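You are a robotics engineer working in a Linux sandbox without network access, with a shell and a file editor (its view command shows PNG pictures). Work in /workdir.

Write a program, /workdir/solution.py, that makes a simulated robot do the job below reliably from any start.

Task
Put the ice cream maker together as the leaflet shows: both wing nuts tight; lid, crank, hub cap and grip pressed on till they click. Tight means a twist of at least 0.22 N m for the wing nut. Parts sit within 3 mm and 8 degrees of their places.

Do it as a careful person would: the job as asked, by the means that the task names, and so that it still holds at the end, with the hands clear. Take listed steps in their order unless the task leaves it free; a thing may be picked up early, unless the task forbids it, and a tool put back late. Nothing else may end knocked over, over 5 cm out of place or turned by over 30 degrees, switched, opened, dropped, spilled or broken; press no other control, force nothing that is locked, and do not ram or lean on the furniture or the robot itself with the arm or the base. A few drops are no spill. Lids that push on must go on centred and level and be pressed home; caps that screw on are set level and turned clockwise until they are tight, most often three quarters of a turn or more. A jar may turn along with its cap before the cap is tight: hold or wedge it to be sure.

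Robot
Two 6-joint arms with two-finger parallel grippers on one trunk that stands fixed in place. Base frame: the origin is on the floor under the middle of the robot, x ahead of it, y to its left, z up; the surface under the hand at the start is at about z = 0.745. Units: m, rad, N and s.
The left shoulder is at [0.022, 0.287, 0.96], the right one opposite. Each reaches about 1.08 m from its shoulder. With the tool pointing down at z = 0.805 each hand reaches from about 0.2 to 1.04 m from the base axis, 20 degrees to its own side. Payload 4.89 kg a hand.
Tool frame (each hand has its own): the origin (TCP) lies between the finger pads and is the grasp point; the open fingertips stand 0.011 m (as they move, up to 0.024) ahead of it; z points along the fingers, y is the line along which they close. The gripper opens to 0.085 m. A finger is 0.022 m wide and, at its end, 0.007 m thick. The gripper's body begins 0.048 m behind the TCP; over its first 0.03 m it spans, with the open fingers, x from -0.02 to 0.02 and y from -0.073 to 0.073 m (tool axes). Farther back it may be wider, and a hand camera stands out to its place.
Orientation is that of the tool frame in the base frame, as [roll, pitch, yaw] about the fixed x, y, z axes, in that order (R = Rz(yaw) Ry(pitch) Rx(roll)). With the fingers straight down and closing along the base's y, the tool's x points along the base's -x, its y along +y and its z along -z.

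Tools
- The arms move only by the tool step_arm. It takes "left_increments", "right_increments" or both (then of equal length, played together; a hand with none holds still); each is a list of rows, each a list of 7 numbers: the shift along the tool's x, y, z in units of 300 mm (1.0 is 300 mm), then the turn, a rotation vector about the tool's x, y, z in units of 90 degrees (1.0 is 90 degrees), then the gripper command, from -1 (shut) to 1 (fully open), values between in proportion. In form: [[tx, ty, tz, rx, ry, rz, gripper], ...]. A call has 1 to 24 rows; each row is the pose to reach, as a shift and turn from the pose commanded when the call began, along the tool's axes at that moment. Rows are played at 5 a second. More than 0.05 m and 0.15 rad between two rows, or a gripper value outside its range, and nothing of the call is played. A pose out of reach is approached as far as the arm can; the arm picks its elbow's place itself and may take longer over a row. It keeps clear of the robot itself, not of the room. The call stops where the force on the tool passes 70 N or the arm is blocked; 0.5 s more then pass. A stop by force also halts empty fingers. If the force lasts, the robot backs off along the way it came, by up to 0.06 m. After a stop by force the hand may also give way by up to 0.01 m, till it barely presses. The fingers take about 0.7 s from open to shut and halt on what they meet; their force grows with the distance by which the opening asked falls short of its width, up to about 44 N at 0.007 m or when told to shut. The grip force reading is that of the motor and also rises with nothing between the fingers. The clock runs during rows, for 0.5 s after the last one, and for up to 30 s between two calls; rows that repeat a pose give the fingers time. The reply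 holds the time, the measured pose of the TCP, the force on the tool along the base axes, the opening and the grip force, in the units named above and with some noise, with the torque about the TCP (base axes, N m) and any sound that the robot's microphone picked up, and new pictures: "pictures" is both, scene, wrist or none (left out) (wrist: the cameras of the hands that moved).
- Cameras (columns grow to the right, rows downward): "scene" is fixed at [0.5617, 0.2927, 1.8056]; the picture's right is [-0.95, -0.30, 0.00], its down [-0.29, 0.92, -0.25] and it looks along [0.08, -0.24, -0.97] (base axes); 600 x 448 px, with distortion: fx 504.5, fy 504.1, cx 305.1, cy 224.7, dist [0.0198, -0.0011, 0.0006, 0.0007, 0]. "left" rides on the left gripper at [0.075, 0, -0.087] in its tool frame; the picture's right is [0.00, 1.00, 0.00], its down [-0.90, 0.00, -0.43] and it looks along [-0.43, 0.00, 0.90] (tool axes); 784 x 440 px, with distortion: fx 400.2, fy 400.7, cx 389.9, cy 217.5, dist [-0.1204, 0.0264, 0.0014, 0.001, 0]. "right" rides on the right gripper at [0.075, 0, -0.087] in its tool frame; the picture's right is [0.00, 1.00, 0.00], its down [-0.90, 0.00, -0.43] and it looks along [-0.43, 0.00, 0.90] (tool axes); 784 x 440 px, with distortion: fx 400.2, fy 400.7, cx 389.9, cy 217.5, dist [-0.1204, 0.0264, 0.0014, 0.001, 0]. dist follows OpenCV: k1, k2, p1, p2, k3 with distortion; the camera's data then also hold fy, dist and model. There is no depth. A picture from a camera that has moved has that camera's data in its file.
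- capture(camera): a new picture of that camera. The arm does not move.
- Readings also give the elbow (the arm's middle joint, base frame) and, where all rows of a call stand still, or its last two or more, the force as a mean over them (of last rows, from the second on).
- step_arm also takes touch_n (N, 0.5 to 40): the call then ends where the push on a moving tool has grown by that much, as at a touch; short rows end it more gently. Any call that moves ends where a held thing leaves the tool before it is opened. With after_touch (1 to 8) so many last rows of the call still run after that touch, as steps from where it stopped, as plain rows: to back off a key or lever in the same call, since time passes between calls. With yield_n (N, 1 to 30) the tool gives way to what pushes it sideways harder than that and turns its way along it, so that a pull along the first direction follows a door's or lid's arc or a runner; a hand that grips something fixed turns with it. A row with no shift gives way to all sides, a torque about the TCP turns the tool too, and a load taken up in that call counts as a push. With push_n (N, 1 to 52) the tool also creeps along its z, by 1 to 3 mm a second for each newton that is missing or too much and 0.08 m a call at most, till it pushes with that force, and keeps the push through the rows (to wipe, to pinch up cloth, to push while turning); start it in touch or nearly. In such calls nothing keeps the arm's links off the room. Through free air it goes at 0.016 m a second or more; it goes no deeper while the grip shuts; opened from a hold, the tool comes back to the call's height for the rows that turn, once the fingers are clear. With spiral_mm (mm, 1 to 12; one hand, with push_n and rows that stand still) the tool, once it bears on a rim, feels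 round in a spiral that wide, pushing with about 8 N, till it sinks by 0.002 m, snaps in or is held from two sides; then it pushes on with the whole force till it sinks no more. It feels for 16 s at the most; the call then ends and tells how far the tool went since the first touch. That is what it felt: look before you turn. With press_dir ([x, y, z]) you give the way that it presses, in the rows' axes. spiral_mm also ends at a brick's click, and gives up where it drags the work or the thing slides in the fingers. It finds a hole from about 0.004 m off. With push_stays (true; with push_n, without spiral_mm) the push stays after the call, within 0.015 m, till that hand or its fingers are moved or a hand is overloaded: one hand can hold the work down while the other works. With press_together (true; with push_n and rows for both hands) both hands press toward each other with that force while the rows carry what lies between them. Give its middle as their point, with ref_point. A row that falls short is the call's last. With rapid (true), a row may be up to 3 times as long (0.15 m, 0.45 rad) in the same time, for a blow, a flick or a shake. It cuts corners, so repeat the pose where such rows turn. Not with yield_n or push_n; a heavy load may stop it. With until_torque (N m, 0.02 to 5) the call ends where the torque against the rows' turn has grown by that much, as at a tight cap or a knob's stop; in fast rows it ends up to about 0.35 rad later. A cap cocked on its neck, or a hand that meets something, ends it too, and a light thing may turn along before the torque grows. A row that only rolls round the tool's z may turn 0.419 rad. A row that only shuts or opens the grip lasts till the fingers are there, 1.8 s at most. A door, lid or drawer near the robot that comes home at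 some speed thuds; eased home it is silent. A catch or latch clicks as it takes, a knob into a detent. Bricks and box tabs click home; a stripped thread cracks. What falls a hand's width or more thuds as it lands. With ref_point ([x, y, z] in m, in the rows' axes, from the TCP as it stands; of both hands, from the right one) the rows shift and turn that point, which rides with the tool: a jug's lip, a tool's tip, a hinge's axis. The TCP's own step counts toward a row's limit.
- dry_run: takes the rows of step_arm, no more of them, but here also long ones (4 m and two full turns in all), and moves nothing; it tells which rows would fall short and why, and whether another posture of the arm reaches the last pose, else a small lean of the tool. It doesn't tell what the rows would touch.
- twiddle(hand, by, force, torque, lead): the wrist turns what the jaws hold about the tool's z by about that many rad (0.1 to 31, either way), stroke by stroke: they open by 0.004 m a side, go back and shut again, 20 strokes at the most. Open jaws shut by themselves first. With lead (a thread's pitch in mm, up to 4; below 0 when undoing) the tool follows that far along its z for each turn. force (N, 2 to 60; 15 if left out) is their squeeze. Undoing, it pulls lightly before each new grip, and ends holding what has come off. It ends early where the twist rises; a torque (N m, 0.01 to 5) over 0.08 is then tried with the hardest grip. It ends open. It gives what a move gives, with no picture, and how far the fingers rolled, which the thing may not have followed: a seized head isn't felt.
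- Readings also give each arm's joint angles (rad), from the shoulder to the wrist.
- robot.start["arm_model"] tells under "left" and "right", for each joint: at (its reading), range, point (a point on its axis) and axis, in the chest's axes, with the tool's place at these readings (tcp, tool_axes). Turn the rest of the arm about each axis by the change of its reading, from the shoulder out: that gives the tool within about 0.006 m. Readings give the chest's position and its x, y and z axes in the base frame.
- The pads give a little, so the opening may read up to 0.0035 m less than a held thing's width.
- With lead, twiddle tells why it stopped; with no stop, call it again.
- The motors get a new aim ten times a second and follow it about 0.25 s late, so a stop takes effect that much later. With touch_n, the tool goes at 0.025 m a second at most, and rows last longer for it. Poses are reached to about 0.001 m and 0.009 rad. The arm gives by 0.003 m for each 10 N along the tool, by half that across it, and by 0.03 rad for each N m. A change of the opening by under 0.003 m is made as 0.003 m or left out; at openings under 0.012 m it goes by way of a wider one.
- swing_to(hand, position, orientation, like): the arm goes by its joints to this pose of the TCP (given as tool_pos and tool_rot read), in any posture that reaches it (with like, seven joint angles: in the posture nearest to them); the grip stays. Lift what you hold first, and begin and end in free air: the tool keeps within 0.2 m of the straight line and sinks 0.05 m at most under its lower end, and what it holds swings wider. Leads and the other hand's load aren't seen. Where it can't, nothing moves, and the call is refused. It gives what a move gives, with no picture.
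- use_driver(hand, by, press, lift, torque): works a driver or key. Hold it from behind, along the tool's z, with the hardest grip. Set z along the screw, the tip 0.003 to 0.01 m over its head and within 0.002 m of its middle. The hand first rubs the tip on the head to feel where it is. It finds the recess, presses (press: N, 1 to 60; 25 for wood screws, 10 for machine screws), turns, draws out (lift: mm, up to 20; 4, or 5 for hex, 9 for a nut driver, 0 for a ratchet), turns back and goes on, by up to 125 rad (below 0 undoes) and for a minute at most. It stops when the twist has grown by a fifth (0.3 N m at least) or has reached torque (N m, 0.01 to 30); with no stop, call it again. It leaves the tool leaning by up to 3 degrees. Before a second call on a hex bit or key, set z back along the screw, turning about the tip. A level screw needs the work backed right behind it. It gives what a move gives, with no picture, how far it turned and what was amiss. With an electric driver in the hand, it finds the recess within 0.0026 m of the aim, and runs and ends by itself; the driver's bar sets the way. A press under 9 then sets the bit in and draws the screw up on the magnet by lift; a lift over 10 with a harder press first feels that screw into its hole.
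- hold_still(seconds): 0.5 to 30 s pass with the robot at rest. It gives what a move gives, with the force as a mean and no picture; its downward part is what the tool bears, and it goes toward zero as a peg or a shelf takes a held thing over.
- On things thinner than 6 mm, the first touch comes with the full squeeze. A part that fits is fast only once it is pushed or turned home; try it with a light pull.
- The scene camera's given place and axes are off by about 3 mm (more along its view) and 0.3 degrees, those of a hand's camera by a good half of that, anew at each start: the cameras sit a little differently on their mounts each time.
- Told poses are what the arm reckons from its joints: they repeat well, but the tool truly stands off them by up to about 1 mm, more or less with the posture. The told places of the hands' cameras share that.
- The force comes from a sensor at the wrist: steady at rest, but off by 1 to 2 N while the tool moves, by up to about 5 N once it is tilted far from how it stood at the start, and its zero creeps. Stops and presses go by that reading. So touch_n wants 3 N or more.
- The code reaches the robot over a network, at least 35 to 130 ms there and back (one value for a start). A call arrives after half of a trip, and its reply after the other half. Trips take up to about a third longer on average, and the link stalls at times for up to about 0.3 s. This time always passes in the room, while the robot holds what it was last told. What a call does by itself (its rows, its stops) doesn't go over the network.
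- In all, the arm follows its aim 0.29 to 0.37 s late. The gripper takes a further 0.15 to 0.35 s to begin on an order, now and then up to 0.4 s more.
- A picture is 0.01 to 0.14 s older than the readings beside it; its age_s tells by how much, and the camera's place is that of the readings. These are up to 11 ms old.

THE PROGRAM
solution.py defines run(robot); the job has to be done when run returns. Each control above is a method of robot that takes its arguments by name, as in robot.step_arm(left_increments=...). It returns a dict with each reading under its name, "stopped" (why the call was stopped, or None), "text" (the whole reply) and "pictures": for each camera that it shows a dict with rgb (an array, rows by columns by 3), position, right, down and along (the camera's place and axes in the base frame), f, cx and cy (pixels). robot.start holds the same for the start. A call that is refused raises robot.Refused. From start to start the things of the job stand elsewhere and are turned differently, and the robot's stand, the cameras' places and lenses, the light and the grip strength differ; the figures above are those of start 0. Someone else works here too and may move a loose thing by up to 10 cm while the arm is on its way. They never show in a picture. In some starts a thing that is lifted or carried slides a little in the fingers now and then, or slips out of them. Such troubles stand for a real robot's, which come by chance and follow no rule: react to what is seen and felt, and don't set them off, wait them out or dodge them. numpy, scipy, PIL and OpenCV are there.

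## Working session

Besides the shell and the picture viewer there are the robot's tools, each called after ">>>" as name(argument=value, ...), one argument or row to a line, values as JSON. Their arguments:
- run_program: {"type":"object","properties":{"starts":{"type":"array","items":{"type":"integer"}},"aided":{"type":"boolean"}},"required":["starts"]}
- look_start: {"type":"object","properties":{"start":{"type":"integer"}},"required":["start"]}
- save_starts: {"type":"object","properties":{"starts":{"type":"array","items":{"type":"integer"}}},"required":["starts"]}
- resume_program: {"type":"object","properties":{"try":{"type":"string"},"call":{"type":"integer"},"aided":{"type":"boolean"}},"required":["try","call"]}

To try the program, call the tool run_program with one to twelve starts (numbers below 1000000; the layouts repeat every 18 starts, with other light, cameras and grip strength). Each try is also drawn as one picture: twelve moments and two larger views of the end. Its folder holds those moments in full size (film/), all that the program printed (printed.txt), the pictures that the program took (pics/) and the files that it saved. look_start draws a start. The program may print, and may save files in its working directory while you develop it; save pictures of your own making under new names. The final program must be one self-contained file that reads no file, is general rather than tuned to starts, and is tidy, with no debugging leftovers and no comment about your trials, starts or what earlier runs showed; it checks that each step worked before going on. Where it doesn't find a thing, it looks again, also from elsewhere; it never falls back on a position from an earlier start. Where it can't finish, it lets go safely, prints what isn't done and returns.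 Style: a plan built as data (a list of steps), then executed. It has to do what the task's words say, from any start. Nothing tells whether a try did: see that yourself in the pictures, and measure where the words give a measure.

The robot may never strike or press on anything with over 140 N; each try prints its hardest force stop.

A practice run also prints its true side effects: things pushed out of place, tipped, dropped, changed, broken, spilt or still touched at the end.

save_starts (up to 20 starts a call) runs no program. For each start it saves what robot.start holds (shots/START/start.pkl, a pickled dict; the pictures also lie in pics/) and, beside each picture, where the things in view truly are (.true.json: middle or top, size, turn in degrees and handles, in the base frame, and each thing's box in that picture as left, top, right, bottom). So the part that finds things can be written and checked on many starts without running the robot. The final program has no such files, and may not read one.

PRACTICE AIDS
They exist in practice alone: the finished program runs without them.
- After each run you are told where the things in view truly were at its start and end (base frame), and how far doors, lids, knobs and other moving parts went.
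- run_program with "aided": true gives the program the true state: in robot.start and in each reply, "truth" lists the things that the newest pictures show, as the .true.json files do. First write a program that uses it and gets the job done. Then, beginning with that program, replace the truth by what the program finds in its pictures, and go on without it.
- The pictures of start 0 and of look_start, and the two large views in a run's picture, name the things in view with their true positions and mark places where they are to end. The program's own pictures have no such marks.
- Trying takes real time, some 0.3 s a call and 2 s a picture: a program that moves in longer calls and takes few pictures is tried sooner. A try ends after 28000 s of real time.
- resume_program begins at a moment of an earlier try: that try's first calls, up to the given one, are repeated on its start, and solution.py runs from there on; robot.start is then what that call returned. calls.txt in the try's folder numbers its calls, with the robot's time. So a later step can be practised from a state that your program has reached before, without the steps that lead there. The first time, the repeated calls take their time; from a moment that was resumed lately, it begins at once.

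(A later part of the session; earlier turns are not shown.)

```bash
cd /workdir; wc -l src/*.py; cat src/f_grasp.py
```

```text
  108 src/a_base.py
  262 src/b_shapes.py
  260 src/c_vision.py
  311 src/d_search.py
  323 src/e_arm.py
  148 src/f_grasp.py
  563 src/g_job.py
 1975 total


# ---------------------------------------------------------------- ways to hold a part

ANY_SPIN, ALONG_Y, ALONG_X = tuple(range(0, 360, 15)), (0, 180), (90, 270)
LEAST_BITE = 1.5  # mm


@dataclass
class Pinch:
    """A place on a part, in mm in its own frame, at which the fingers can take it."""
    at: tuple
    width: float
    bite: float  # how far the fingertips reach past it
    spins: tuple = ANY_SPIN  # degrees about the part's z from its y to the line along which they close
    leans: tuple = (0,)  # degrees about that line by which the tool may lean while the part is fitted


@dataclass
class Hold:
    """One way to hold a part."""
    pinch: Pinch
    at: np.ndarray  # the part's pose in the tool frame
    cost: float
    opening: float = WIDE_OPEN
    goal: np.ndarray = None  # the pose that the part is carried to
    grazes: bool = False  # whether the fingertips must go right down to the surface under them


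def reach_for(rot, point, width, bite):
    """The tool pose, so turned, in which the fingertips reach lowest right under a point, by bite; lengths in mm."""
    down = unit(-rot[2] * (1, 0, 1))
    corner = np.clip(40 * down[0], -6.5, 6.5), 0, fingertip(width * MM) / MM - 4.5
    return pose(rot, point - rot @ (corner + (4.5 - bite) * down) * MM)


def fitting_holds(pinch):
    """The ways to hold a part from above while it is fitted."""
    for spin, lean, share in itertools.product(pinch.spins, pinch.leans, (1, 0.65)[:1 + (pinch.bite > 7)]):
        tool = (shift(np.multiply(pinch.at, MM)) @ turn(Z, spin) @ DOWN @ turn(Y, lean)
                @ shift(0, 0, share * pinch.bite * MM - fingertip(pinch.width * MM)))
        yield Hold(pinch, inv(tool), 6 * (1 - share))


def lifting_holds(pinch, at):
    """The ways to get hold of a part that lies in this pose."""
    point = carry(at, np.multiply([pinch.at], MM))[0]
    for spin in pinch.spins:
        axis = (at @ turn(Z, spin))[:3, 1]
        lines = [(axis, 0, 0)] if abs(axis[2]) < 0.55 else []
        if 0.07 < abs(axis[2]) < 0.42 and pinch.spins is not ANY_SPIN:
            lines.append((unit(axis * (1, 1, 0)), abs(axis[2]) * pinch.width / 2, 3))
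        for (line, drop, cost), lean, bite in itertools.product(lines, range(-70, 71, 10), {
                max(share * pinch.bite, LEAST_BITE) for share in (1, 0.6, 0.3, 0)}):
            down = unit(line[2] * line - Z)
            rot = np.c_[np.cross(line, down), line, down] @ turn(Y, lean)[:3, :3]
            tool = reach_for(rot, point, pinch.width, bite + drop)
            yield Hold(pinch, inv(tool) @ at, cost + 12 / bite - 12 / pinch.bite, grazes=bite < 2.5)


def strain(hand, tools):
    """How awkward each tool pose is; endless where it's out of reach or in the table."""
    good, roll = hand.posture(tools)[:2]
    good &= (tools[:, 2, :3] @ gripper_corners().T).min(1) + tools[:, 2, 3] > TABLE + 0.004
    leans = np.degrees(np.arccos(np.clip(-tools[:, 2, 2], -1, 1)))
    return np.where(good & (leans < 80), (leans / 30) ** 2 + (roll / 2.5) ** 2, np.inf)


@functools.lru_cache(maxsize=None)
def gripper_corners():
    return corners_of(np.vstack([PALM.hull, HOUSING.hull]))


def crowding(clearance):
    return np.inf if clearance < 0.3 * MM else max(0, 5 - clearance / MM) * 0.8


def room_to_take(hand, thing, hold):
    """Set the opening with which the fingers come down best round a part, and tell what that costs."""
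    tool, width = thing.pose @ inv(hold.at), hold.pinch.width * MM
    way = [tool @ shift(0, 0, -back) for back in (0.003, 0.015, 0.03, 0.05)]
    room = hand.clearance([tool], width, [thing])[0] + hold.grazes * 0.8 * MM
    if not hand.reaches(*way, shift(0, 0, 0.04) @ tool) or room < 0.3 * MM:
        return np.inf
    best = np.inf
    for spare, cost in ((24, 0), (16, 0.3), (10, 1), (6, 2)):
        opening = min(width + spare * MM, WIDE_OPEN)
        cost += crowding(hand.clearance(way, opening).min())
        if cost < best:
            best, hold.opening = cost, opening
        if best < 1:
            break
    return best


def best_hold(hand, thing, choices, goals, goal_costs, rise, suits=lambda goal: True):
    """The easiest way to take a part and bring it from a height to a goal that suits; None if there is none."""
    taking = strain(hand, np.array([thing.pose @ inv(hold.at) for hold in choices])) + [hold.cost for hold in choices]
    choices, taking = [hold for hold, cost in zip(choices, taking) if cost < np.inf], taking[taking < np.inf]
    if not choices or not len(goals):
        return None
    tools = goals[None] @ np.array([inv(hold.at) for hold in choices])[:, None]
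    placing = np.maximum(*[strain(hand, (shift(0, 0, up) @ tools).reshape(-1, 4, 4)) for up in (0, rise)])
    costs = taking[:, None] + placing.reshape(len(choices), -1) + goal_costs
    best, least, taken, suited = None, np.inf, {}, {}
    for _ in range(400):
        k, g = np.unravel_index(np.argmin(costs), costs.shape)
        hold, cost = choices[k], costs[k, g]
        if cost >= least:
            break
        if k not in taken:
            taken[k] = room_to_take(hand, thing, hold)
            costs[k] += taken[k]
        elif g not in suited:
            suited[g] = suits(goals[g])
            costs[:, g] += 0 if suited[g] else 50
        else:
            costs[k, g] = np.inf
            way = [shift(0, 0, up) @ tools[k, g] for up in (0.004, 0.015, 0.03)]
            cost += crowding(hand.clearance(way, min(hold.pinch.width * MM + 0.012, WIDE_OPEN), [thing]).min())
            if cost < least:
                best, least = replace(hold, goal=goals[g], cost=cost), cost
    return best


def resting_goals(room, thing, up):
    """Poses on free, flat spots in which to set a part down, and their costs: the more upright, the better.

    up is the direction in the part's frame that points up now.
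    """
    shape, lean = thing.shape, angle(up, Z)
    spots = room.free_spots(thing, min(shape.radius, 0.06) + 0.03 if shape is not BRIDGE else 0.12)
    costs = 8 * norm(spots - thing.middle) + 8 * norm(spots[:, :2] - (0.68, np.sign(thing.middle[1]) * 0.25))
    chosen = []
    for k in np.argsort(costs):
        if len(chosen) < 5 and all(norm(spots[k] - spots[other]) > 0.07 for other in chosen):
            chosen.append(k)
    goals, goal_costs = [], []
    for target, cost in [(0, 0), (25, 15), (lean, 60)] + [(min(lean, 90), 30 if lean > 115 else 60)]:
        leaning = swing((turn(np.cross(Z, up) + 1e-9 * X, target))[:3, 2], Z)
        if shape is CRANK and target == 0:
            leaning = turn(Y, 12)
        points = carry(leaning, shape.hull)
        leaning = shift(-np.r_[carry(leaning, shape.middle[None])[0, :2], points[:, 2].min()]) @ leaning
        for k, yaw in itertools.product(chosen, range(0, 360, 30)):
            goals.append(shift(spots[k]) @ turn(Z, yaw) @ leaning)
            goal_costs.append(cost + costs[k])
    return np.array(goals), np.array(goal_costs)
```

```bash
cd /workdir; cat src/g_job.py
```

```text
# ---------------------------------------------------------------- the job

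SURVEY = ((0.5, 0.1), (0.66, 0.1), (0.82, 0.14), (0.82, 0.42), (0.66, 0.42), (0.5, 0.42))
LEANS = (0, 15, -15, 30, -30)
PROBES = np.vstack([circle(1.5, count=4), circle(3.2, count=7)]) * MM  # where to feel for a hole that was missed
WIGGLE = np.array([turn(Z, 50 * k)[:3, 0] * min(k, 48 - 2 * k) * 0.135 * MM for k in range(1, 25)])  # a spiral, out and in
PITCH = 1.25 * MM
TIGHT, TIGHT_ENOUGH = 0.34, 0.27  # N m: the twist to aim at, and the least to accept; 0.22 is asked for
LAST_ROLL = 150  # degrees of the wrist at which a stroke on a nut ends
CLICKS = ("snap", "click")
ATTEMPTS = 4


def things():
    """All that stands on the table, in groups that look alike, in the order in which they are sought."""
    nut = (Pinch((0, 0, 16), 4, 3.5, ALONG_Y), Pinch((0, 0, 14), 43, 5, ALONG_X))
    bridge = tuple(Pinch((x, 0, 12), 34, 10, ALONG_Y, LEANS) for x in (0, 35, -35, 70, -70))
    return [
        [Thing("leaflet", LEAFLET, ("steel",), 2)],
        [Thing("tub", TUB, ("walnut", "red"), 2)],
        [Thing("right board", RAIL_BOARD, ("board",), 2)],
        [Thing("left board", PEG_BOARD, ("board",), 2)],
        [Thing("bridge", BRIDGE, ("red",), 2, bridge),
         Thing("crank", CRANK, ("red",), 1, (Pinch((0, 0, 12), 26, 8, ALONG_Y, LEANS), Pinch((PIN_X, 0, 37), 7, 4, ALONG_X)))],
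        [Thing("dasher", DASHER, ("steel",), 2, (Pinch((0, 0, 152), 10, 12, leans=LEANS), Pinch((0, 0, 115), 10, 8))),
         Thing("lid", LID, ("steel",), 0, (Pinch((0, 0, 18), 28, 5, leans=LEANS[:3]),)),
         Thing("can", CAN, ("steel",), 0, (Pinch((0, 0, 92), 76, 12, leans=LEANS),))],
        [Thing("bushing", BUSHING, ("brass",), 0, (Pinch((0, 0, 16.5), 30, 3.5), Pinch((0, 0, 5), 18, 4))),
         Thing("hub cap", CAP, ("brass",), 0, (Pinch((0, 0, 6.5), 22, 3.5),), 0.5)],
        [Thing("grip", GRIP, ("walnut",), 0, (Pinch((0, 0, 36), 26.4, 11, leans=LEANS),), 0.5)],
        [Thing("first wing nut", NUT, ("steel",), 2, nut, 0.36)],
        [Thing("second wing nut", NUT, ("steel",), 2, nut, 0.36)],
    ]


@dataclass(eq=False)
class Step:
    """One part and where it goes; lengths in mm."""
    part: str
    host: str  # the thing that it goes into or onto
    guide: Shape  # the piece of the host to aim at
    seat: tuple  # x and z of its place in the tub's frame
    entry: float  # how far above that place it can first meet anything
    ledges: dict  # the things that it can catch on, each with the height above its place at which it would
    finish: str = "lay"  # "lay", "click" or "screw"
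    top: tuple = ()  # for a click: the height of the face to press on, and how far apart the fingertips are then


class Job:
    def __init__(self, robot):
        self.latest, self.groups = dict(robot.start), things()
        self.room = Room([thing for group in self.groups for thing in group])
        self.named = {thing.name: thing for thing in self.room.things}
        self.tub = self.named["tub"]
        self.hands = [Hand(robot, side, self.room, self.latest) for side in ("left", "right")]
        self.sweeps = 0
        self.fast = set()  # the steps whose parts have clicked or are tight

    @property
    def assembly(self):
        return [thing for thing in self.room.things if thing is self.tub or thing.fitted is not None]

    def use(self, hand):
        """Get the other hand out of this one's way."""
        for other in self.hands:
            if other is not hand:
                other.park()
        return hand

    def hands_for(self, thing):
        return sorted(self.hands, key=lambda hand: norm((thing.middle - hand.base)[:2]))

    # ---- finding things

    def sweep(self, hand):
        """Pictures of one side of the table; each sweep takes them from other places."""
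        yaw, (dx, dz) = (0, 35, -35)[self.sweeps % 3], ((0, 0), (0.04, -0.03), (-0.04, -0.02))[self.sweeps % 3]
        self.use(hand)
        views = []
        for x, y in SURVEY:
            hand.travel(hand.raised(shift(x + dx, 0.02 + y * hand.sign, 1.08 + dz) @ turn(Z, yaw * hand.sign) @ DOWN, 0))
            views.append(hand.look())
        if not self.sweeps:
            hand.calibrate(views)
        return views

    def survey(self):
        """Look the whole table over, and find the tub and all loose parts afresh."""
        views = [view for hand in self.hands for view in self.sweep(hand)]
        self.sweeps += 1
        self.room.find_table(views)
        before = self.tub.pose
        for thing in self.room.things:
            if thing is self.tub or thing.loose and thing.fitted is None:
                thing.pose = None
        self.room.survey(self.groups[:4], views)
        right, left = self.named["right board"], self.named["left board"]
        if right.pose is not None and left.pose is not None and right.middle[1] > left.middle[1]:
            right.pose, left.pose = left.pose, right.pose
        for board in (right, left):
            if board.pose is not None and board.pose[1, 0] > 0:
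                board.pose = board.pose @ turn(Z, 180)
        if self.tub.pose is None and before is None:
            raise Trouble("the tub can't be found")
        found = before if self.tub.pose is None else self.tub.pose
        if self.named["can"].fitted is None:
            self.move_tub(label_side(found, views, self.room.bodies()))
        else:
            self.move_tub(min((found @ half for half in HALF_TURNS), key=lambda at: gap(at, before)[1]))
        self.room.survey(self.groups[4:], views)

    def locate(self, thing):
        """Measure from close by how a loose part lies; look farther afield if it isn't there."""
        earlier, surveys = [], 0
        for attempt in range(8):
            if thing.pose is None and surveys < 3:
                self.survey()
                surveys += 1
            if thing.pose is None:
                continue
            marks = carry(thing.pose, thing.shape.outposts(20))
            marks[:, 2] = np.maximum(marks[:, 2], BOARD + 0.005)
            views = []
            for hand in self.hands_for(thing):
                with contextlib.suppress(Trouble):
                    views = views or self.use(hand).look_round(marks, 0.16 + thing.shape.radius, 3, skip=[thing], avoid=earlier)
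            fit = views and self.room.search(thing, views, near=thing.middle)[1]
            fit = fit and self.room.polish(thing, fit.pose, views)
            if fit and fit.share > thing.plain and min(fit.shares) > 0.6 * thing.plain:
                thing.pose = fit.pose
                return
            fit = views and not earlier and self.room.search(thing, views)[1]
            thing.pose, earlier = (fit.pose, views) if fit else (None, [])
        raise Lost(f"the {thing.name} can't be found")

    # ---- measuring the ice cream maker

    def move_tub(self, at):
        """Reckon the tub to stand here, with all that sits in it."""
        self.tub.pose = level(at)
        self.tub.pose[2, 3] = np.clip(at[2, 3], TABLE - 1.5 * MM, TABLE + 1.5 * MM)
        for thing in self.assembly:
            if thing is not self.tub:
                thing.pose = self.tub.pose @ thing.fitted

    def mount(self, thing, at):
        thing.pose, thing.fitted = at, inv(self.tub.pose) @ at

    def seat(self, step, host=None):
        """The pose in which a step's part is to end, centred on its host or on another thing."""
        at = carry(self.named[host or step.host].pose, np.array([[step.seat[0] * MM, 0, 0]]))[0]
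        return pose(self.tub.pose[:3, :3], (*at[:2], self.tub.pose[2, 3] + step.seat[1] * MM))

    def fit_tub(self, views, offset=(0, 0)):
        start = shift(*offset, 0) @ self.tub.pose
        return refine(TUB, start, views, self.room.bodies([self.tub]), (4, 4, 1, 0.003, 0.003, 2), start)

    def inspect(self, hand, step, count=3, avoid=()):
        """Look at a step's place from several sides, and measure the tub and the piece to aim at."""
        host = self.named[step.host]
        for _ in range(3):
            guide = carry(host.pose, step.guide.hull)
            radius = max(norm((guide - guide.mean(0))[:, :2]).max(), 0.02)
            marks = np.c_[guide.mean(0)[:2] + circle(radius, count=12), np.full(12, guide[:, 2].max() + 0.004)]
            views = self.use(hand).look_round(marks, 0.15 + radius, count, avoid=avoid,
                                              skip=self.assembly + [self.named[step.part]])
            fit = self.fit_tub(views)
            if fit.share < 0.42:
                fit = max(fit, *[self.fit_tub(views, offset) for offset in circle(0.008, count=6)], key=lambda f: f.share)
            if fit.share > 0.3:
                self.move_tub(fit.pose)
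                self.sight(step, views)
                return views
            self.survey()
        raise Trouble("the tub can't be measured")

    def sight(self, step, views):
        host = self.named[step.host]
        give = (1.5, 1.5, 0.003, 0.003, 0.003, 0.7 if step.guide is STUDS else 0.003)
        fit = refine(step.guide, host.pose, views, self.room.bodies(), give, blurs=(3, 2, 1.3, 1, 0.8))
        if fit.share > 0.3 and max(fit.seen) > 0.2:
            self.move_tub(fit.pose) if host is self.tub else self.mount(host, level(fit.pose))
        return fit

    def at_place(self, step, at, within=0.02):
        """Whether a pose of a step's part is about over its place."""
        return at is not None and norm((at - self.seat(step))[:2, 3]) < within

    def engaged(self, step, at):
        """Whether a step's part in this pose is past all that it could catch on."""
        return self.at_place(step, at, 0.005) and (at - self.seat(step))[2, 3] < (min(step.ledges.values()) - 1) * MM

    def seated(self, step, at):
        off, alike = inv(self.seat(step)) @ at, self.named[step.part].alike
        period = 360 / alike if alike and step.finish != "screw" else 1
        askew = abs((heading(off[:3, 0]) + period / 2) % period - period / 2)
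        return norm(off[:3, 3]) < 2.7 * MM and max(tilt(off), askew) < 6

    def examine(self, step, views):
        """The best fit of a part that is in or on its place."""
        thing, seat = self.named[step.part], self.seat(step)
        spin = heading(thing.pose[:3, 0]) - heading(seat[:3, 0])
        spins = range(0, 180, 20) if step.finish == "screw" and step not in self.fast else [0]
        starts = [shift(0, 0, up * MM) @ seat @ turn(Z, spin + more) for up in (0, 5, *step.ledges.values()) for more in spins]
        fits = [refine(thing.shape, start, views, self.room.bodies([thing]), (2, 2, 2, 2, 2, 5))
                for start in [*starts, thing.pose]]
        return max(fits, key=lambda fit: fit.share + 0.05 * (fit is fits[0]))

    def check(self, hand, step):
        """See how a part sits that was left at its place; if it isn't plain to see, go by how it was felt to sit."""
        thing, views = self.named[step.part], []
        for count in (2, 3):
            views = self.inspect(hand, step, count, views)
            fit = self.examine(step, views)
            seen = fit.share > 0.8 * thing.plain
            if seen and self.seated(step, fit.pose):
                break
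        if seen:
            self.mount(thing, fit.pose)
        elif not self.engaged(step, thing.pose):
            thing.pose = thing.fitted = None

    def gauge(self, hand, hold, view):
        """See in a picture whether the part has slid down or swung in the fingers, and reckon with it if so."""
        thing, tool = hand.load, view.eye @ inv(hand.lens.eye)
        bare = copy.copy(view)
        bare.riders = view.riders[:-1]
        believed, down = tool @ hand.held_at, unit(tool[2, 1] * tool[:3, 1] - Z)
        pivot = pose(np.c_[np.cross(tool[:3, 1], down), tool[:3, 1], down], carry(believed, np.array([hold.pinch.at]) * MM)[0])
        lever = carry(inv(pivot) @ believed, thing.shape.middle[None])[0, 0]
        swings = (0, -8, -16, -28) if abs(lever) > 0.015 else (0,)
        fits = [refine(thing.shape, pivot @ shift(0, 0, slid * MM) @ turn(Y, swung * np.sign(lever)) @ inv(pivot) @ believed,
                       [bare], self.room.bodies(), (0.05, 0.05, 3, 0.02, 5 if thing.shape.radius > 0.04 else 0.02, 0.02), pivot)
                for slid in np.arange(0, min(thing.shape.radius / MM / 2, 34), 4) for swung in swings]
        best = max(fits, key=lambda fit: fit.share + 0.08 * (fit is fits[0]))
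        moved = inv(pivot) @ best.pose @ inv(believed) @ pivot
        if moved[2, 3] > 2.2 * MM or tilt(moved) > 3:
            hand.held_at = inv(tool) @ best.pose
        return best

    # ---- picking up and putting down

    def take(self, hand, thing, hold):
        """Close the fingers on a part."""
        tool = thing.pose @ inv(hold.at)
        self.use(hand).grip(hold.opening)
        hand.travel(tool @ shift(0, 0, -0.05))
        fit = refine(thing.shape, thing.pose, [hand.look()], self.room.bodies([thing]), (1, 1, 0.3, 0.5, 0.5, 1),
                     blurs=(2, 1.3, 0.8))
        if fit.seen[0] > 0.3 and fit.share < 0.55 * thing.plain and thing.fitted is None:
            thing.pose = None
            raise Trouble(f"the {thing.name} has moved")
        for back, speed in ((0.008, 0.025), (0, 0.015)):
            stopped = hand.slide(tool @ shift(0, 0, -back), speed, touch_n=5)
            if stopped and gap(hand.tool, tool)[0] > 0.0025:
                raise Trouble(f"the fingers met something on their way to the {thing.name}")
        if hold.grazes and not stopped:
            hand.slide(shift(0, 0, -3 * MM) @ hand.tool, 0.004, touch_n=3)
        missed = (inv(hand.tool) @ tool)[:3, 3] * (1, 0, 1)
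        hand.tare()
        hand.grip(0)
        if abs(hand.width - hold.pinch.width * MM) > 0.003:
            hand.grip(hold.opening)
            raise Trouble(f"the fingers didn't close on the {thing.name} as they should")
        hand.load, hand.held_at, hand.held_width = thing, shift(missed) @ hold.at, hand.width
        hand.taken_from, thing.pose, thing.fitted = thing.pose, None, None
        return fit

    def lift(self, hand):
        hand.slide(shift(0, 0, 0.035) @ hand.tool, 0.05)

    def set_down(self, hand, goal, hold=None):
        """Put the held part down in this pose."""
        hand.travel(shift(0, 0, 0.025) @ goal @ inv(hand.held_at))
        if hold:
            self.gauge(hand, hold, hand.look())
        tool = goal @ inv(hand.held_at)
        hand.slide(shift(0, 0, 0.008) @ tool, 0.025, touch_n=4) or hand.slide(shift(0, 0, -0.004) @ tool, 0.008, touch_n=3)
        hand.let_go()

    def hold_to_fit(self, step, pinches):
        """The hand and the hold with which a step's part can go straight to its place, if there are such."""
        thing = self.named[step.part]
        spins = range(0, 360, 15 if step.finish == "screw" or not thing.alike else 360 // thing.alike)
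        goals = np.array([self.seat(step) @ turn(Z, spin) for spin in spins])
        choices = [hold for pinch in pinches for hold in fitting_holds(pinch)]
        for hand in self.hands_for(thing):
            hold = tilt(thing.pose) < 25 and best_hold(hand, thing, choices, goals, 0, (step.entry + 15) * MM)
            if hold:
                return hand, hold
        return None

    def stand_up(self, step):
        """Move a part to a free spot, and turn it as nearly upright as one hold allows."""
        thing = self.named[step.part]
        lying = thing.pose

        def suits(goal):
            thing.pose = goal if tilt(goal) < 15 else level(goal)
            fits = tilt(goal) > 30 or self.hold_to_fit(step, thing.pinches[:1])
            thing.pose = lying
            return fits

        choices = [hold for pinch in thing.pinches for hold in lifting_holds(pinch, lying)]
        goals, costs = resting_goals(self.room, thing, lying[2, :3])
        for hand in self.hands_for(thing):
            hold = best_hold(hand, thing, choices, goals, costs, 0.03, suits)
            if hold:
                self.take(hand, thing, hold)
                self.lift(hand)
                self.set_down(hand, hold.goal, hold)
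                return
        raise Trouble(f"the fingers can't get at the {thing.name}")

    def prepare(self, step, started):
        """Find a step's part, and stand it up if need be; gives the hand and the hold to fit it with."""
        thing = self.named[step.part]
        for _ in range(4):
            if thing.fitted is None:
                self.locate(thing)
            if not thing.alike:
                thing.pose = thing.pose @ turn(Z, heading(thing.pose[2, :2]))
            choice = self.hold_to_fit(step, thing.pinches[1:] if started else thing.pinches[:1])
            if choice:
                return choice
            self.stand_up(step)
        raise Trouble(f"the {thing.name} won't stand")

    # ---- fitting

    def height(self, hand, step):
        """How far the held part is above its place, in mm."""
        return ((hand.tool @ hand.held_at)[2, 3] - self.seat(step)[2, 3]) / MM

    def hover(self, hand, hold, step):
        """Bring the held part over its place; gives its pose in that place."""
        goal = pose(hold.goal[:3, :3], self.seat(step)[:3, 3])
        if hand.load.alike and step.finish != "screw":
            goal = min((self.seat(step) @ half for half in HALF_TURNS), key=lambda at: gap(at, goal)[1])
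        hand.travel(shift(0, 0, (step.entry + 14) * MM) @ goal @ inv(hand.held_at))
        view = hand.look()
        self.gauge(hand, hold, view)
        fit = self.fit_tub([view])
        if fit.seen[0] > 0.3 and (fit.share < 0.2 or fit.share > 0.4 and gap(fit.pose, self.tub.pose)[0] > 0.005):
            raise Trouble("the tub has moved")
        hand.settle(shift(0, 0, (step.entry + 7) * MM) @ goal @ inv(hand.held_at))
        return goal

    def lower(self, hand, goal, height, speed=0.008):
        """Take the held part to a height in mm over a pose; tells whether it touched something on the way."""
        return hand.slide(shift(0, 0, height * MM) @ goal @ inv(hand.held_at), speed, touch_n=4)

    def feel_top(self, hand, goal, step, top):
        """Touch the stud with the nut's rim, to learn just how far the nut stands out of the fingers."""
        aside = shift(5 * MM * hand.tool[:3, 1]) @ goal
        hand.slide(shift(0, 0, (top + 5) * MM) @ aside @ inv(hand.held_at))
        if not self.lower(hand, aside, top - 5, 0.005):
            raise Trouble(f"the {step.part} doesn't meet its stud")
        hand.held_at = inv(hand.tool) @ shift(0, 0, (top - self.height(hand, step)) * MM) @ hand.tool @ hand.held_at
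        hand.slide(shift(0, 0, 3 * MM) @ hand.tool)

    def catches(self, hand, goal, step, ledge):
        """Lower the held part from just over a ledge, and tell whether it is held up there."""
        past = ledge - (1.7 if step.finish == "screw" else 3.5)
        if not self.lower(hand, goal, ledge + 3, 0.025):
            hand.settle(shift(0, 0, (ledge + 3) * MM) @ goal @ inv(hand.held_at))
        hand.tare()
        self.lower(hand, goal, past - 2)
        if self.height(hand, step) > past:
            hand.bear_down(5 if step.guide is STUDS else 7)
        if self.height(hand, step) > past and step.guide is not CAN:
            hand.bear_down(4, WIGGLE)
        return self.height(hand, step) > past

    def pass_ledge(self, hand, goal, step, ledge):
        """Get the held part past a ledge, feeling round for the hole if need be; gives its pose in its place."""
        aim = goal
        for probe in PROBES:
            if not self.catches(hand, aim, step, ledge):
                hand.ease()
                return aim if step.guide is CAN else pose(aim[:3, :3], (*(hand.tool @ hand.held_at)[:2, 3], aim[2, 3]))
            aim = shift(-0.7 * MM * unit(hand.contact)) @ aim if step.guide is CAN else shift(*probe, 0) @ goal
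            hand.slide(shift(0, 0, 3 * MM) @ hand.tool)
        raise Trouble(f"the {step.part} won't go into its place")

    def insert(self, hand, goal, step):
        """Lower the held part into its place by touch."""
        for name, ledge in step.ledges.items():
            goal = pose(goal[:3, :3], self.seat(step, name)[:3, 3])
            if step.finish == "screw":
                self.feel_top(hand, goal, step, ledge)
            goal = self.pass_ledge(hand, goal, step, ledge)
        if step.finish != "screw" and self.height(hand, step) > 7:
            self.lower(hand, goal, 6, 0.025)
        if step.finish != "screw":
            self.lower(hand, goal, -3)

    def lay(self, hand, step):
        for newtons in (6, 14, 25, 40):
            if self.height(hand, step) > 1.6:
                hand.bear_down(newtons, WIGGLE / 2)

    def press(self, hand, forces):
        """Push down harder and harder till the part clicks; tells whether it did."""
        for newtons in forces:
            if not any(sound in hand.sounds for sound in CLICKS):
                hand.bear_down(newtons)
        return any(sound in hand.sounds for sound in CLICKS)

    def click(self, hand, step):
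        """Press the part home: in the fingers if that is easy, else with the fingertips on its top."""
        thing, at = hand.load, hand.tool @ hand.held_at
        if not self.press(hand, (12, 22)):
            height, apart = step.top
            hand.let_go()
            hand.grip(apart * MM)
            thing.pose, top = at, carry(at, np.array([[0, 0, height * MM]]))[0]
            tools = [reach_for((turned @ hand.tool)[:3, :3], top, apart, 0) for turned in (swing(hand.tool[:3, 2], -Z), np.eye(4))]
            tool = tools[0 if hand.reaches(tools[0], shift(0, 0, 0.04) @ tools[0]) else 1]
            hand.slide(shift(0, 0, 0.03) @ tool, 0.05)
            hand.slide(shift(0, 0, 0.006) @ tool, 0.025, touch_n=4)
            hand.slide(shift(0, 0, -0.008) @ tool, 0.008, touch_n=4)
            if not self.press(hand, (25, 36, 45, 52, 52)):
                raise Trouble(f"the {step.part} didn't click")
        self.fast.add(step)

    def regrip(self, hand, at):
        """Open the fingers, turn them back, and take the nut by the ends of its wings; at is where it stands."""
        nut = hand.unload()
        back = 180 if hand.width > 0.02 else 270 if np.degrees(hand.roll) > 270 - LAST_ROLL else 90
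        hand.grip(0.058)
        hand.twist(-back, 23)
        hand.held_at = next(fitting_holds(nut.pinches[1])).at
        hand.settle(pose(level(hand.tool @ hand.held_at)[:3, :3], at) @ inv(hand.held_at))
        hand.tare()
        hand.grip(0)
        if abs(hand.width - nut.pinches[1].width * MM) > 3.5 * MM:
            hand.grip(0.058)
            raise Trouble(f"the fingers didn't close on the {nut.name} as they should")
        hand.load, hand.held_width, nut.pose = nut, hand.width, None
        hand.ease()

    def tighten(self, hand):
        """Twist the nut on by little steps while it resists; tells whether it is tight."""
        twists = []
        while np.degrees(hand.roll) < LAST_ROLL + 16 and (len(twists) < 8 or twists[-1] > 0.09):
            hand.twist(3, 1.5)
            twists.append(hand.resistance)
            stalled = len(twists) > 5 and twists[-6] > max(0.12, twists[-1] - 0.03)
            if twists[-1] > TIGHT or stalled and twists[-1] > TIGHT_ENOUGH:
                return True
            if stalled:
                raise Trouble("the tub turns along with the nut")
        return False

    def stroke(self, hand, **options):
        """Turn the nut till the wrist is at its end; tells whether it is tight."""
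        for _ in range(12):
            left = LAST_ROLL - np.degrees(hand.roll)
            if left < 5:
                break
            if (hand.resistance > 0.12 or hand.twist(min(left, 95), 8, until_torque=0.1, **options)) and self.tighten(hand):
                return True
            hand.ease()
        return False

    def screw(self, hand, step):
        """Start the nut under a light push, then turn it down by half turns."""
        hand.bear_down(3)
        height = self.height(hand, step) * MM
        for count in range(24):
            start, roll = hand.tool[:2, 3], hand.roll
            if self.stroke(hand, **({"push_n": 3} if count < 2 else {})):
                self.fast.add(step)
                return
            height = max(height - PITCH * (hand.roll - roll) / (2 * np.pi), 0)
            self.regrip(hand, (*(start + hand.tool[:2, 3]) / 2, self.seat(step)[2, 3] + height))
        raise Trouble(f"the {step.part} doesn't get tight")

    # ---- a whole step

    def fit(self, step):
        """Do a step, or what is left of it."""
        thing = self.named[step.part]
        if self.tub.pose is None:
            self.survey()
        if thing.fitted is not None and self.done(self.hands_for(thing)[0], step):
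            return
        started = step.finish == "screw" and self.engaged(step, thing.pose)
        hand, hold = self.prepare(step, started)
        if thing.fitted is None:
            self.inspect(hand, step)
        self.take(hand, thing, hold)
        hand.sounds = ""
        if not started:
            self.lift(hand)
            self.insert(hand, self.hover(hand, hold, step), step)
        getattr(self, step.finish)(hand, step)
        hand.let_go()
        self.mount(thing, thing.pose)
        if not self.done(hand, step):
            raise Trouble(f"the {step.part} isn't in its place")

    def done(self, hand, step):
        """Whether a step's part is home: seen in its place, and clicked or tight where it has to be."""
        thing = self.named[step.part]
        self.check(hand, step)
        if thing.pose is None or not (self.seated(step, thing.pose) if step.finish == "lay" else step in self.fast):
            return False
        self.mount(thing, level(pose(thing.pose[:3, :3], (*thing.pose[:2, 3], self.seat(step)[2, 3]))))
        return True

    def recover(self, step):
        """Put down what is held, and get the hands up and clear."""
        thing = self.named[step.part]
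        for hand in self.hands:
            with contextlib.suppress(Trouble):
                if hand.load and not self.engaged(step, hand.tool @ hand.held_at):
                    self.set_down(hand, hand.taken_from)
            with contextlib.suppress(Trouble):
                if hand.load:
                    hand.slide(shift(0, 0, TABLE - hand.tool[2, 3]) @ hand.tool, 0.025, touch_n=4)
            with contextlib.suppress(Trouble):
                if hand.tool[2, 3] < 1.04 or hand.jaw < 1:
                    hand.let_go()
                    hand.play(hand.way(hand.tool, hand.raised(hand.tool, 1.06)))
        if self.at_place(step, thing.pose):
            self.mount(thing, thing.pose)
        elif thing.pose is not None and self.room.distance(carry(thing.pose, thing.shape.hull), [thing]).min() > 0.008:
            thing.pose = None


PLAN = [
    Step("can", "tub", TUB, (0, 16), 135, {"tub": 13}),
    Step("dasher", "can", CAN, (0, 20), 101, {"can": 101}),
    Step("lid", "dasher", SHAFT, (0, 113), 79, {"dasher": 71, "can": 8}, "click", (24, 16)),
    Step("bridge", "tub", STUDS, (0, 140), 52, {"tub": 23}),
    Step("bushing", "dasher", SHAFT, (0, 140), 52, {"dasher": 52, "bridge": 12}),
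    Step("first wing nut", "tub", FORE_STUD, (STUD_X, 152), 11, {"tub": 11}, "screw"),
    Step("second wing nut", "tub", HIND_STUD, (-STUD_X, 152), 11, {"tub": 11}, "screw"),
    Step("crank", "dasher", SHAFT, (0, 161), 31, {"dasher": 31}, "click", (21.6, 15)),
    Step("hub cap", "dasher", SHAFT, (0, 182.6), 10, {"dasher": 9.4}, "click", (18, 0)),
    Step("grip", "crank", PIN, (PIN_X, 182.6), 24.5, {"crank": 24.4}, "click", (50, 0)),
]


def run(robot):
    job, left = Job(robot), list(PLAN)
    attempts = ATTEMPTS
    while left and attempts:
        try:
            job.fit(left[0])
            left, attempts = left[1:], ATTEMPTS
        except Trouble as trouble:
            print(f"{left[0].part}: {trouble}")
            job.recover(left[0])
            attempts = 0 if isinstance(trouble, Lost) else attempts - 1
    for hand in job.hands:
        with contextlib.suppress(Trouble):
            hand.park()
    print("Not done: " + ", ".join(step.part for step in left) if left else "The ice cream maker is put together.")
```

```bash
cd /workdir; cat src/e_arm.py
```

```text
# ---------------------------------------------------------------- arms

DOWN = pose(np.diag([-1.0, 1, -1]))
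UPPER_ARM, FOREARM, WRIST, WRIST_ASIDE, TOOL_LENGTH = 0.425, 0.392, 0.1, 0.134, 0.242
WIDE_OPEN = 0.085
MOST_ROLL = 2.97


class Trouble(Exception):
    """A step didn't go as it should."""


class Lost(Trouble):
    """A part is nowhere to be seen."""


@functools.lru_cache(maxsize=None)
def gripper_skin(width_mm):
    """Points on the gripper in the tool frame, and the extra room that each needs."""
    pieces = [carry(at, shape.skin) for shape, at in gripper(width_mm * MM)] + [HOUSING.skin]
    room = [np.full(len(points), extra * MM) for points, extra in zip(pieces, (0, 0, 1.5, 1.5, 4, 4))]
    return np.vstack(pieces), np.concatenate(room)


class Hand:
    """One arm with its gripper and camera."""

    def __init__(self, robot, side, room, latest):
        self.robot, self.side, self.room, self.latest = robot, side, room, latest
        self.sign = 1 if side == "left" else -1
        self.base = np.add(latest["chest position"], robot.start["arm_model"][side]["point"][0])
        self.jaw = 1.0
        self.load = None  # the thing that it holds
        self.held_at = np.eye(4)  # the pose of that thing in the tool frame
        self.held_width = 0.0
        self.taken_from = None  # the pose in which that thing lay
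        self.sounds = ""
        self.idle = np.zeros(3), np.zeros(3)  # the readings of force and torque in free air
        self.lens = View(robot.start["pictures"][side], CAMERA)

    # ---- readings

    @property
    def tool(self):
        turned = Rotation.from_euler("xyz", self.latest[self.side + "_tool_rot"])
        return pose(turned.as_matrix(), self.latest[self.side + "_tool_pos"])

    @property
    def width(self):
        return float(np.clip(self.latest[self.side + "_gripper_width"], 0, WIDE_OPEN))

    @property
    def force(self):
        return np.array(self.latest[self.side + "_ft_force"])

    @property
    def torque(self):
        return np.array(self.latest[self.side + "_ft_torque"])

    @property
    def drag(self):
        """The level part of the force that things put on the hand."""
        return (self.force - self.idle[0]) * (1, 1, 0)

    @property
    def contact(self):
        """Where the foot of the held part is borne up, as a level step from its middle."""
        force, foot = self.force - self.idle[0], self.tool[:3, :3] @ self.held_at[:3, 3]
        return np.cross(Z, self.torque - self.idle[1] - np.cross(foot, force)) / max(force[2], 1)

    @property
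    def resistance(self):
        """The torque against a clockwise turn."""
        return (self.torque - self.idle[1])[2]

    @property
    def roll(self):
        return self.posture(self.tool[None])[1][0]

    # ---- where the arm can go

    def posture(self, tools):
        """For a stack of tool poses: in reach or not, the wrist's roll, its zero, points along the links."""
        x, z = tools[:, :3, 0], tools[:, :3, 2]
        wrist = tools[:, :3, 3] - TOOL_LENGTH * z - self.base
        aside = np.minimum(WRIST_ASIDE / np.maximum(norm(wrist[:, :2]), 1e-6), 1)
        waist = np.arctan2(wrist[:, 1], wrist[:, 0]) + self.sign * np.arcsin(aside)
        out = np.c_[np.cos(waist), np.sin(waist), 0 * waist]
        left = np.cross(Z, out)
        zero = unit(np.cross(left, z))
        knee = wrist + WRIST * zero
        ahead, up = np.sum(knee * out, 1), knee[:, 2]
        cosine = (ahead ** 2 + up ** 2 - UPPER_ARM ** 2 - FOREARM ** 2) / (2 * UPPER_ARM * FOREARM)
        bend = np.arccos(np.clip(cosine, -1, 1))
        lean = np.arctan2(ahead, up) - np.arctan2(FOREARM * np.sin(bend), UPPER_ARM + FOREARM * np.cos(bend))
        roll = np.arctan2(np.sum(np.cross(zero, x) * z, 1), np.sum(zero * x, 1))
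        good = ((bend > 0.3) & (bend < 2.6) & (ahead > 0.15) & (np.abs(roll) < MOST_ROLL)
                & (np.abs(np.sum(z * left, 1)) < 0.9))
        elbow = UPPER_ARM * (np.sin(lean)[:, None] * out + np.cos(lean)[:, None] * Z)
        across = self.sign * WRIST_ASIDE * left
        links = [wrist + k * z for k in (0.04, 0, -0.03)] + [knee + k * across for k in (-0.2, 0.2, 0.6)]
        links += [knee + across + k * (elbow - knee - across) for k in np.linspace(0, 1, 8)]
        return good, roll, zero, np.stack(links, 1) + self.base

    def reaches(self, *tools):
        return bool(self.posture(np.array(tools))[0].all())

    def clearance(self, tools, width=None, skip=(), load=None):
        """For each tool pose, how far arm, gripper and load keep from the table and the things on it."""
        tools = np.array(tools)
        points, extra = gripper_skin(round(self.width / MM if width is None else width / MM))
        if load is None and self.load:
            load = self.load.shape, self.held_at
        if load:
            skin = carry(load[1], load[0].skin[::len(load[0].skin) // 500 + 1])
            points, extra = np.vstack([points, skin]), np.r_[extra, np.zeros(len(skin))]
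        near = (self.room.distance(carry(tools, points), skip) - extra).min(1)
        return np.minimum(near, self.room.distance(self.posture(tools)[3], skip, far=0.1).min(1) - 0.06)

    def way(self, start, goal, spacing=0.046, turning=0.135):
        """Poses from start to goal: a straight line, with the wrist's roll kept inside its range."""
        shares = np.linspace(0, 1, 41)[:, None]
        out = np.tile(np.eye(4), (len(shares), 1, 1))
        out[:, :3, 3] = start[:3, 3] + shares * (goal[:3, 3] - start[:3, 3])
        out[:, :3, 2] = z = unit(start[:3, 2] + shares * (goal[:3, 2] - start[:3, 2]))
        first, last = self.posture(np.array([start, goal]))[1]
        roll, zero = first + shares * (last - first), self.posture(out)[2]
        out[:, :3, 0] = np.cos(roll) * zero + np.sin(roll) * np.cross(z, zero)
        out[:, :3, 1] = np.cross(z, out[:, :3, 0])
        turns = norm(rotvec(np.swapaxes(out[:-1, :3, :3], 1, 2) @ out[1:, :3, :3]))
        effort = np.r_[0, np.cumsum(np.maximum(gap(start, goal)[0] / 40 / spacing, turns / turning) + 1e-9)]
        marks = np.interp(np.linspace(0, effort[-1], int(np.ceil(effort[-1])) + 1)[1:], effort, np.arange(41))
        return np.array([blend(out[min(int(m), 39)], out[min(int(m), 39) + 1], m - min(int(m), 39))[0] for m in marks])

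    def raised(self, tool, height):
        """The pose lifted to a height, and drawn in as far as the arm needs for that."""
        tool = shift(0, 0, max(0, height - tool[2, 3])) @ tool
        inward = unit((self.base - tool[:3, 3]) * (1, 1, 0))
        for back in np.arange(0, 0.2, 0.02):
            if self.reaches(shift(back * inward) @ tool):
                return shift(back * inward) @ tool
        return tool

    def route(self, goal, margin=0.025):
        """The lowest way up, over and down to a pose that keeps clear of things."""
        start, best, most = self.tool, None, 1.5 * MM
        least = min(MM, self.clearance([start])[0] - 2 * MM), MM
        for height in [0, *np.arange(min(start[2, 3], goal[2, 3]) + 0.03, 1.22, 0.03)]:
            stops = [start, self.raised(start, height), self.raised(goal, height), goal]
            legs = [self.way(a, b, 0.02, 0.12) for a, b in zip(stops, stops[1:])]
            if not self.posture(np.concatenate(legs[1:])[1:])[0].all():
                continue
            over = self.clearance(legs[1]).min()
            if over > most and all(self.clearance(leg).min() > room for leg, room in zip(legs[::2], least)):
                best, most = stops, over
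                if over > margin:
                    break
        if best is None:
            raise Trouble(f"the {self.side} arm finds no clear way")
        return np.concatenate([self.way(a, b, self.spacing(a, b)) for a, b in zip(best, best[1:])
                               if a is best[0] or max(gap(a, b)) > 1e-6])

    def spacing(self, start, goal):
        """How far to go in a row: least when coming down among the things."""
        if goal[2, 3] < min(1.0, start[2, 3] - 0.01):
            return min(0.018 * gap(start, goal)[0] / (start[2, 3] - goal[2, 3]), 0.024)
        return 0.024 if self.load else 0.046

    # ---- moving

    def send(self, steps, **options):
        """Play steps (shift in m, turn in rad, in the tool's axes); tells why it stopped, if it did."""
        rows = [[*np.divide(step[:3], 0.3), *np.divide(step[3:], np.pi / 2), self.jaw] for step in steps]
        try:
            reply = self.robot.step_arm(**{self.side + "_increments": np.array(rows).tolist()}, **options)
        except self.robot.Refused as refusal:
            raise Trouble(f"a move was refused: {refusal}") from refusal
        self.latest.clear()
        self.latest.update(reply)
        self.sounds += str(reply.get("heard", ""))
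        if self.load and self.width < self.held_width - 2.5 * MM:
            raise Trouble(f"the {self.unload().name} slipped out of the fingers")
        return reply["stopped"]

    def unload(self):
        """Reckon the held thing as left where it is."""
        thing, self.load = self.load, None
        thing.pose = self.tool @ self.held_at
        return thing

    def play(self, tools, **options):
        tools = np.concatenate([tools, tools[-1:]])
        for part in np.array_split(tools, -(-len(tools) // 22)):
            steps = inv(self.tool) @ part
            stopped = self.send(np.c_[steps[:, :3, 3], rotvec(steps)], **options)
            if stopped:
                return stopped
        return None

    def slide(self, goal, speed=0.15, **options):
        """Go straight to a pose close by."""
        length, degrees = gap(self.tool, goal)
        count = int(np.ceil(max(length / speed * 5, degrees / 7, 1)))
        return self.play(blend(self.tool, goal, np.arange(1, count + 1) / count), **options)

    def travel(self, goal):
        stopped = self.play(self.route(goal))
        if stopped or gap(self.tool, goal)[0] > 0.01:
            raise Trouble(f"the {self.side} hand didn't get there: {stopped}")

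    def settle(self, goal):
        for _ in range(2):
            length, degrees = gap(self.tool, goal)
            if length > 0.6 * MM or degrees > 0.6:
                self.slide(goal)

    def twist(self, degrees, pace, **options):
        """Roll the wrist clockwise, by at most pace degrees a row."""
        calls = int(np.ceil(abs(degrees) / pace / 22))
        shares = np.linspace(0, 1 / calls, 1 + int(np.ceil(abs(degrees) / pace / calls)))[1:]
        steps = np.outer(np.r_[shares, shares[-1]], (0, 0, 0, 0, 0, np.radians(degrees)))
        return any(self.send(steps, **options) for _ in range(calls))

    def bear_down(self, newtons, shifts=np.zeros((6, 3))):
        """Push straight down, while making level shifts."""
        self.send(np.c_[shifts @ self.tool[:3, :3], 0 * shifts], push_n=newtons, press_dir=(-self.tool[2, :3]).tolist())

    def tare(self):
        """Take the readings of a hand that touches nothing."""
        self.idle = self.force, self.torque

    def ease(self):
        """Give way sideways, till the hand no longer drags at what it holds."""
        for _ in range(4):
            if norm(self.drag) > 2.5:
                self.slide(shift(min(0.2 * norm(self.drag), 1) * MM * unit(self.drag)) @ self.tool)

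    def grip(self, width):
        jaw, self.jaw = self.jaw, float(np.clip(2 * width / WIDE_OPEN - 1, -1, 1))
        if jaw != self.jaw:
            self.send(np.zeros((1, 6)))

    def let_go(self):
        """Open the fingers a little, draw them back till they are clear, and open them wide."""
        if self.load:
            self.unload()
            self.grip(self.width + 0.012)
        backs = [self.tool @ shift(0, 0, -back) for back in np.arange(0.035, 0.2, 0.015)]
        clear = np.minimum(self.clearance(backs), self.clearance(backs, WIDE_OPEN)) > 0.008
        self.slide(backs[np.argmax(clear)], 0.08)
        self.grip(WIDE_OPEN)

    def park(self):
        goal = shift(0.5, 0.52 * self.sign, 1.08) @ DOWN
        if gap(self.tool, goal)[0] > 0.02:
            self.travel(goal)

    # ---- looking

    def lens_at(self, tool, picture=None):
        """The camera's view with the tool at this pose: of a picture, or just to see what would be in sight."""
        view = View(picture, self.lens.eye, tuning=self.lens.tuning) if picture else copy.copy(self.lens)
        view.riders = gripper(self.width) + ([(self.load.shape, self.held_at)] if self.load else [])
        return view.moved(tool)

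    def look(self):
        picture = self.robot.capture(camera=self.side)["pictures"][self.side]
        return self.lens_at(camera_pose(picture) @ inv(CAMERA), picture)

    def calibrate(self, views):
        """Find the camera's true place from where its pictures show the open fingers, and its colour cast."""
        pads = Shape(*[Solid(PAD, depth=(-7.3, 0), at=at @ UPRIGHT, step=1) for _, at in fingers(WIDE_OPEN)])
        own = [view.moved(self.lens.eye @ inv(view.eye)) for view in views]
        for view in own:
            view.riders = []
        seen = refine(pads, np.eye(4), own, give=(2, 2, 2, 0.01, 0.01, 0.01), blurs=(6, 4, 2.5, 1.5, 1, 0.8))
        change = inv(self.lens.eye) @ inv(seen.pose) @ self.lens.eye
        balance(views)
        self.lens.tuning = views[0].tuning
        for view in [*views, self.lens]:
            view.eye = view.eye @ change

    def viewpoints(self, marks, distance, count, skip=(), avoid=()):
        """Tool poses that show the marked points from several sides."""
        middle = marks.mean(0)
        outward = heading(middle - self.base)
        tools, costs = [], []
        for yaw, lean, (right, down, worse), far in itertools.product(
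                (0, 30, -30, 60, -60, 90, -90, 135, -135, 180), (0, 20, 40),
                ((0.6, -0.05, 0), (-0.6, -0.05, 0), (0, -0.3, 0.3), (0, 0, 0.4), (0.6, -0.3, 0.3), (-0.6, -0.3, 0.3)),
                (1, 1.3, 1.7, 2.2)):
            turned = turn(Z, outward) @ turn(Y, -lean) @ turn(Z, yaw) @ DOWN
            target = carry(turned @ self.lens.eye, far * distance * unit([[right, down, 1]]))[0]
            tools.append(shift(middle - target) @ turned)
            costs.append(abs(yaw) / 90 + lean / 40 + worse + 3 * np.log(far))
        tools = np.array(tools)
        costs = np.where(self.posture(tools)[0], costs, np.inf)
        sides = unit((tools @ self.lens.eye)[:, :3, 3] - middle)
        costs += 8 * np.maximum(0, 0.65 - sides[:, 2])
        bodies, chosen = self.room.bodies(skip), []
        taken = [unit(view.eye[:3, 3] - middle) for view in avoid]
        while len(chosen) < count:
            alike = sum(np.maximum(0, 35 - np.degrees(np.arccos(np.clip(sides @ side, -1, 1)))) / 8 for side in taken)
            k = np.argmin(costs + alike)
            if np.isinf(costs[k]):
                break
            costs[k] = np.inf
            if self.lens_at(tools[k]).sees(marks, bodies).mean() > 0.85 and self.clearance([tools[k]])[0] > 0.02:
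                chosen.append(tools[k])
                taken.append(sides[k])
        if not chosen:
            raise Trouble(f"the {self.side} camera can't get a view of it")
        return min(itertools.permutations(chosen), key=lambda order: sum(
            gap(a, b)[0] + gap(a, b)[1] / 200 for a, b in zip((self.tool, *order), order)))

    def look_round(self, marks, distance, count, **more):
        views = []
        for tool in self.viewpoints(marks, distance, count, **more):
            self.travel(tool)
            views.append(self.look())
        return views
```

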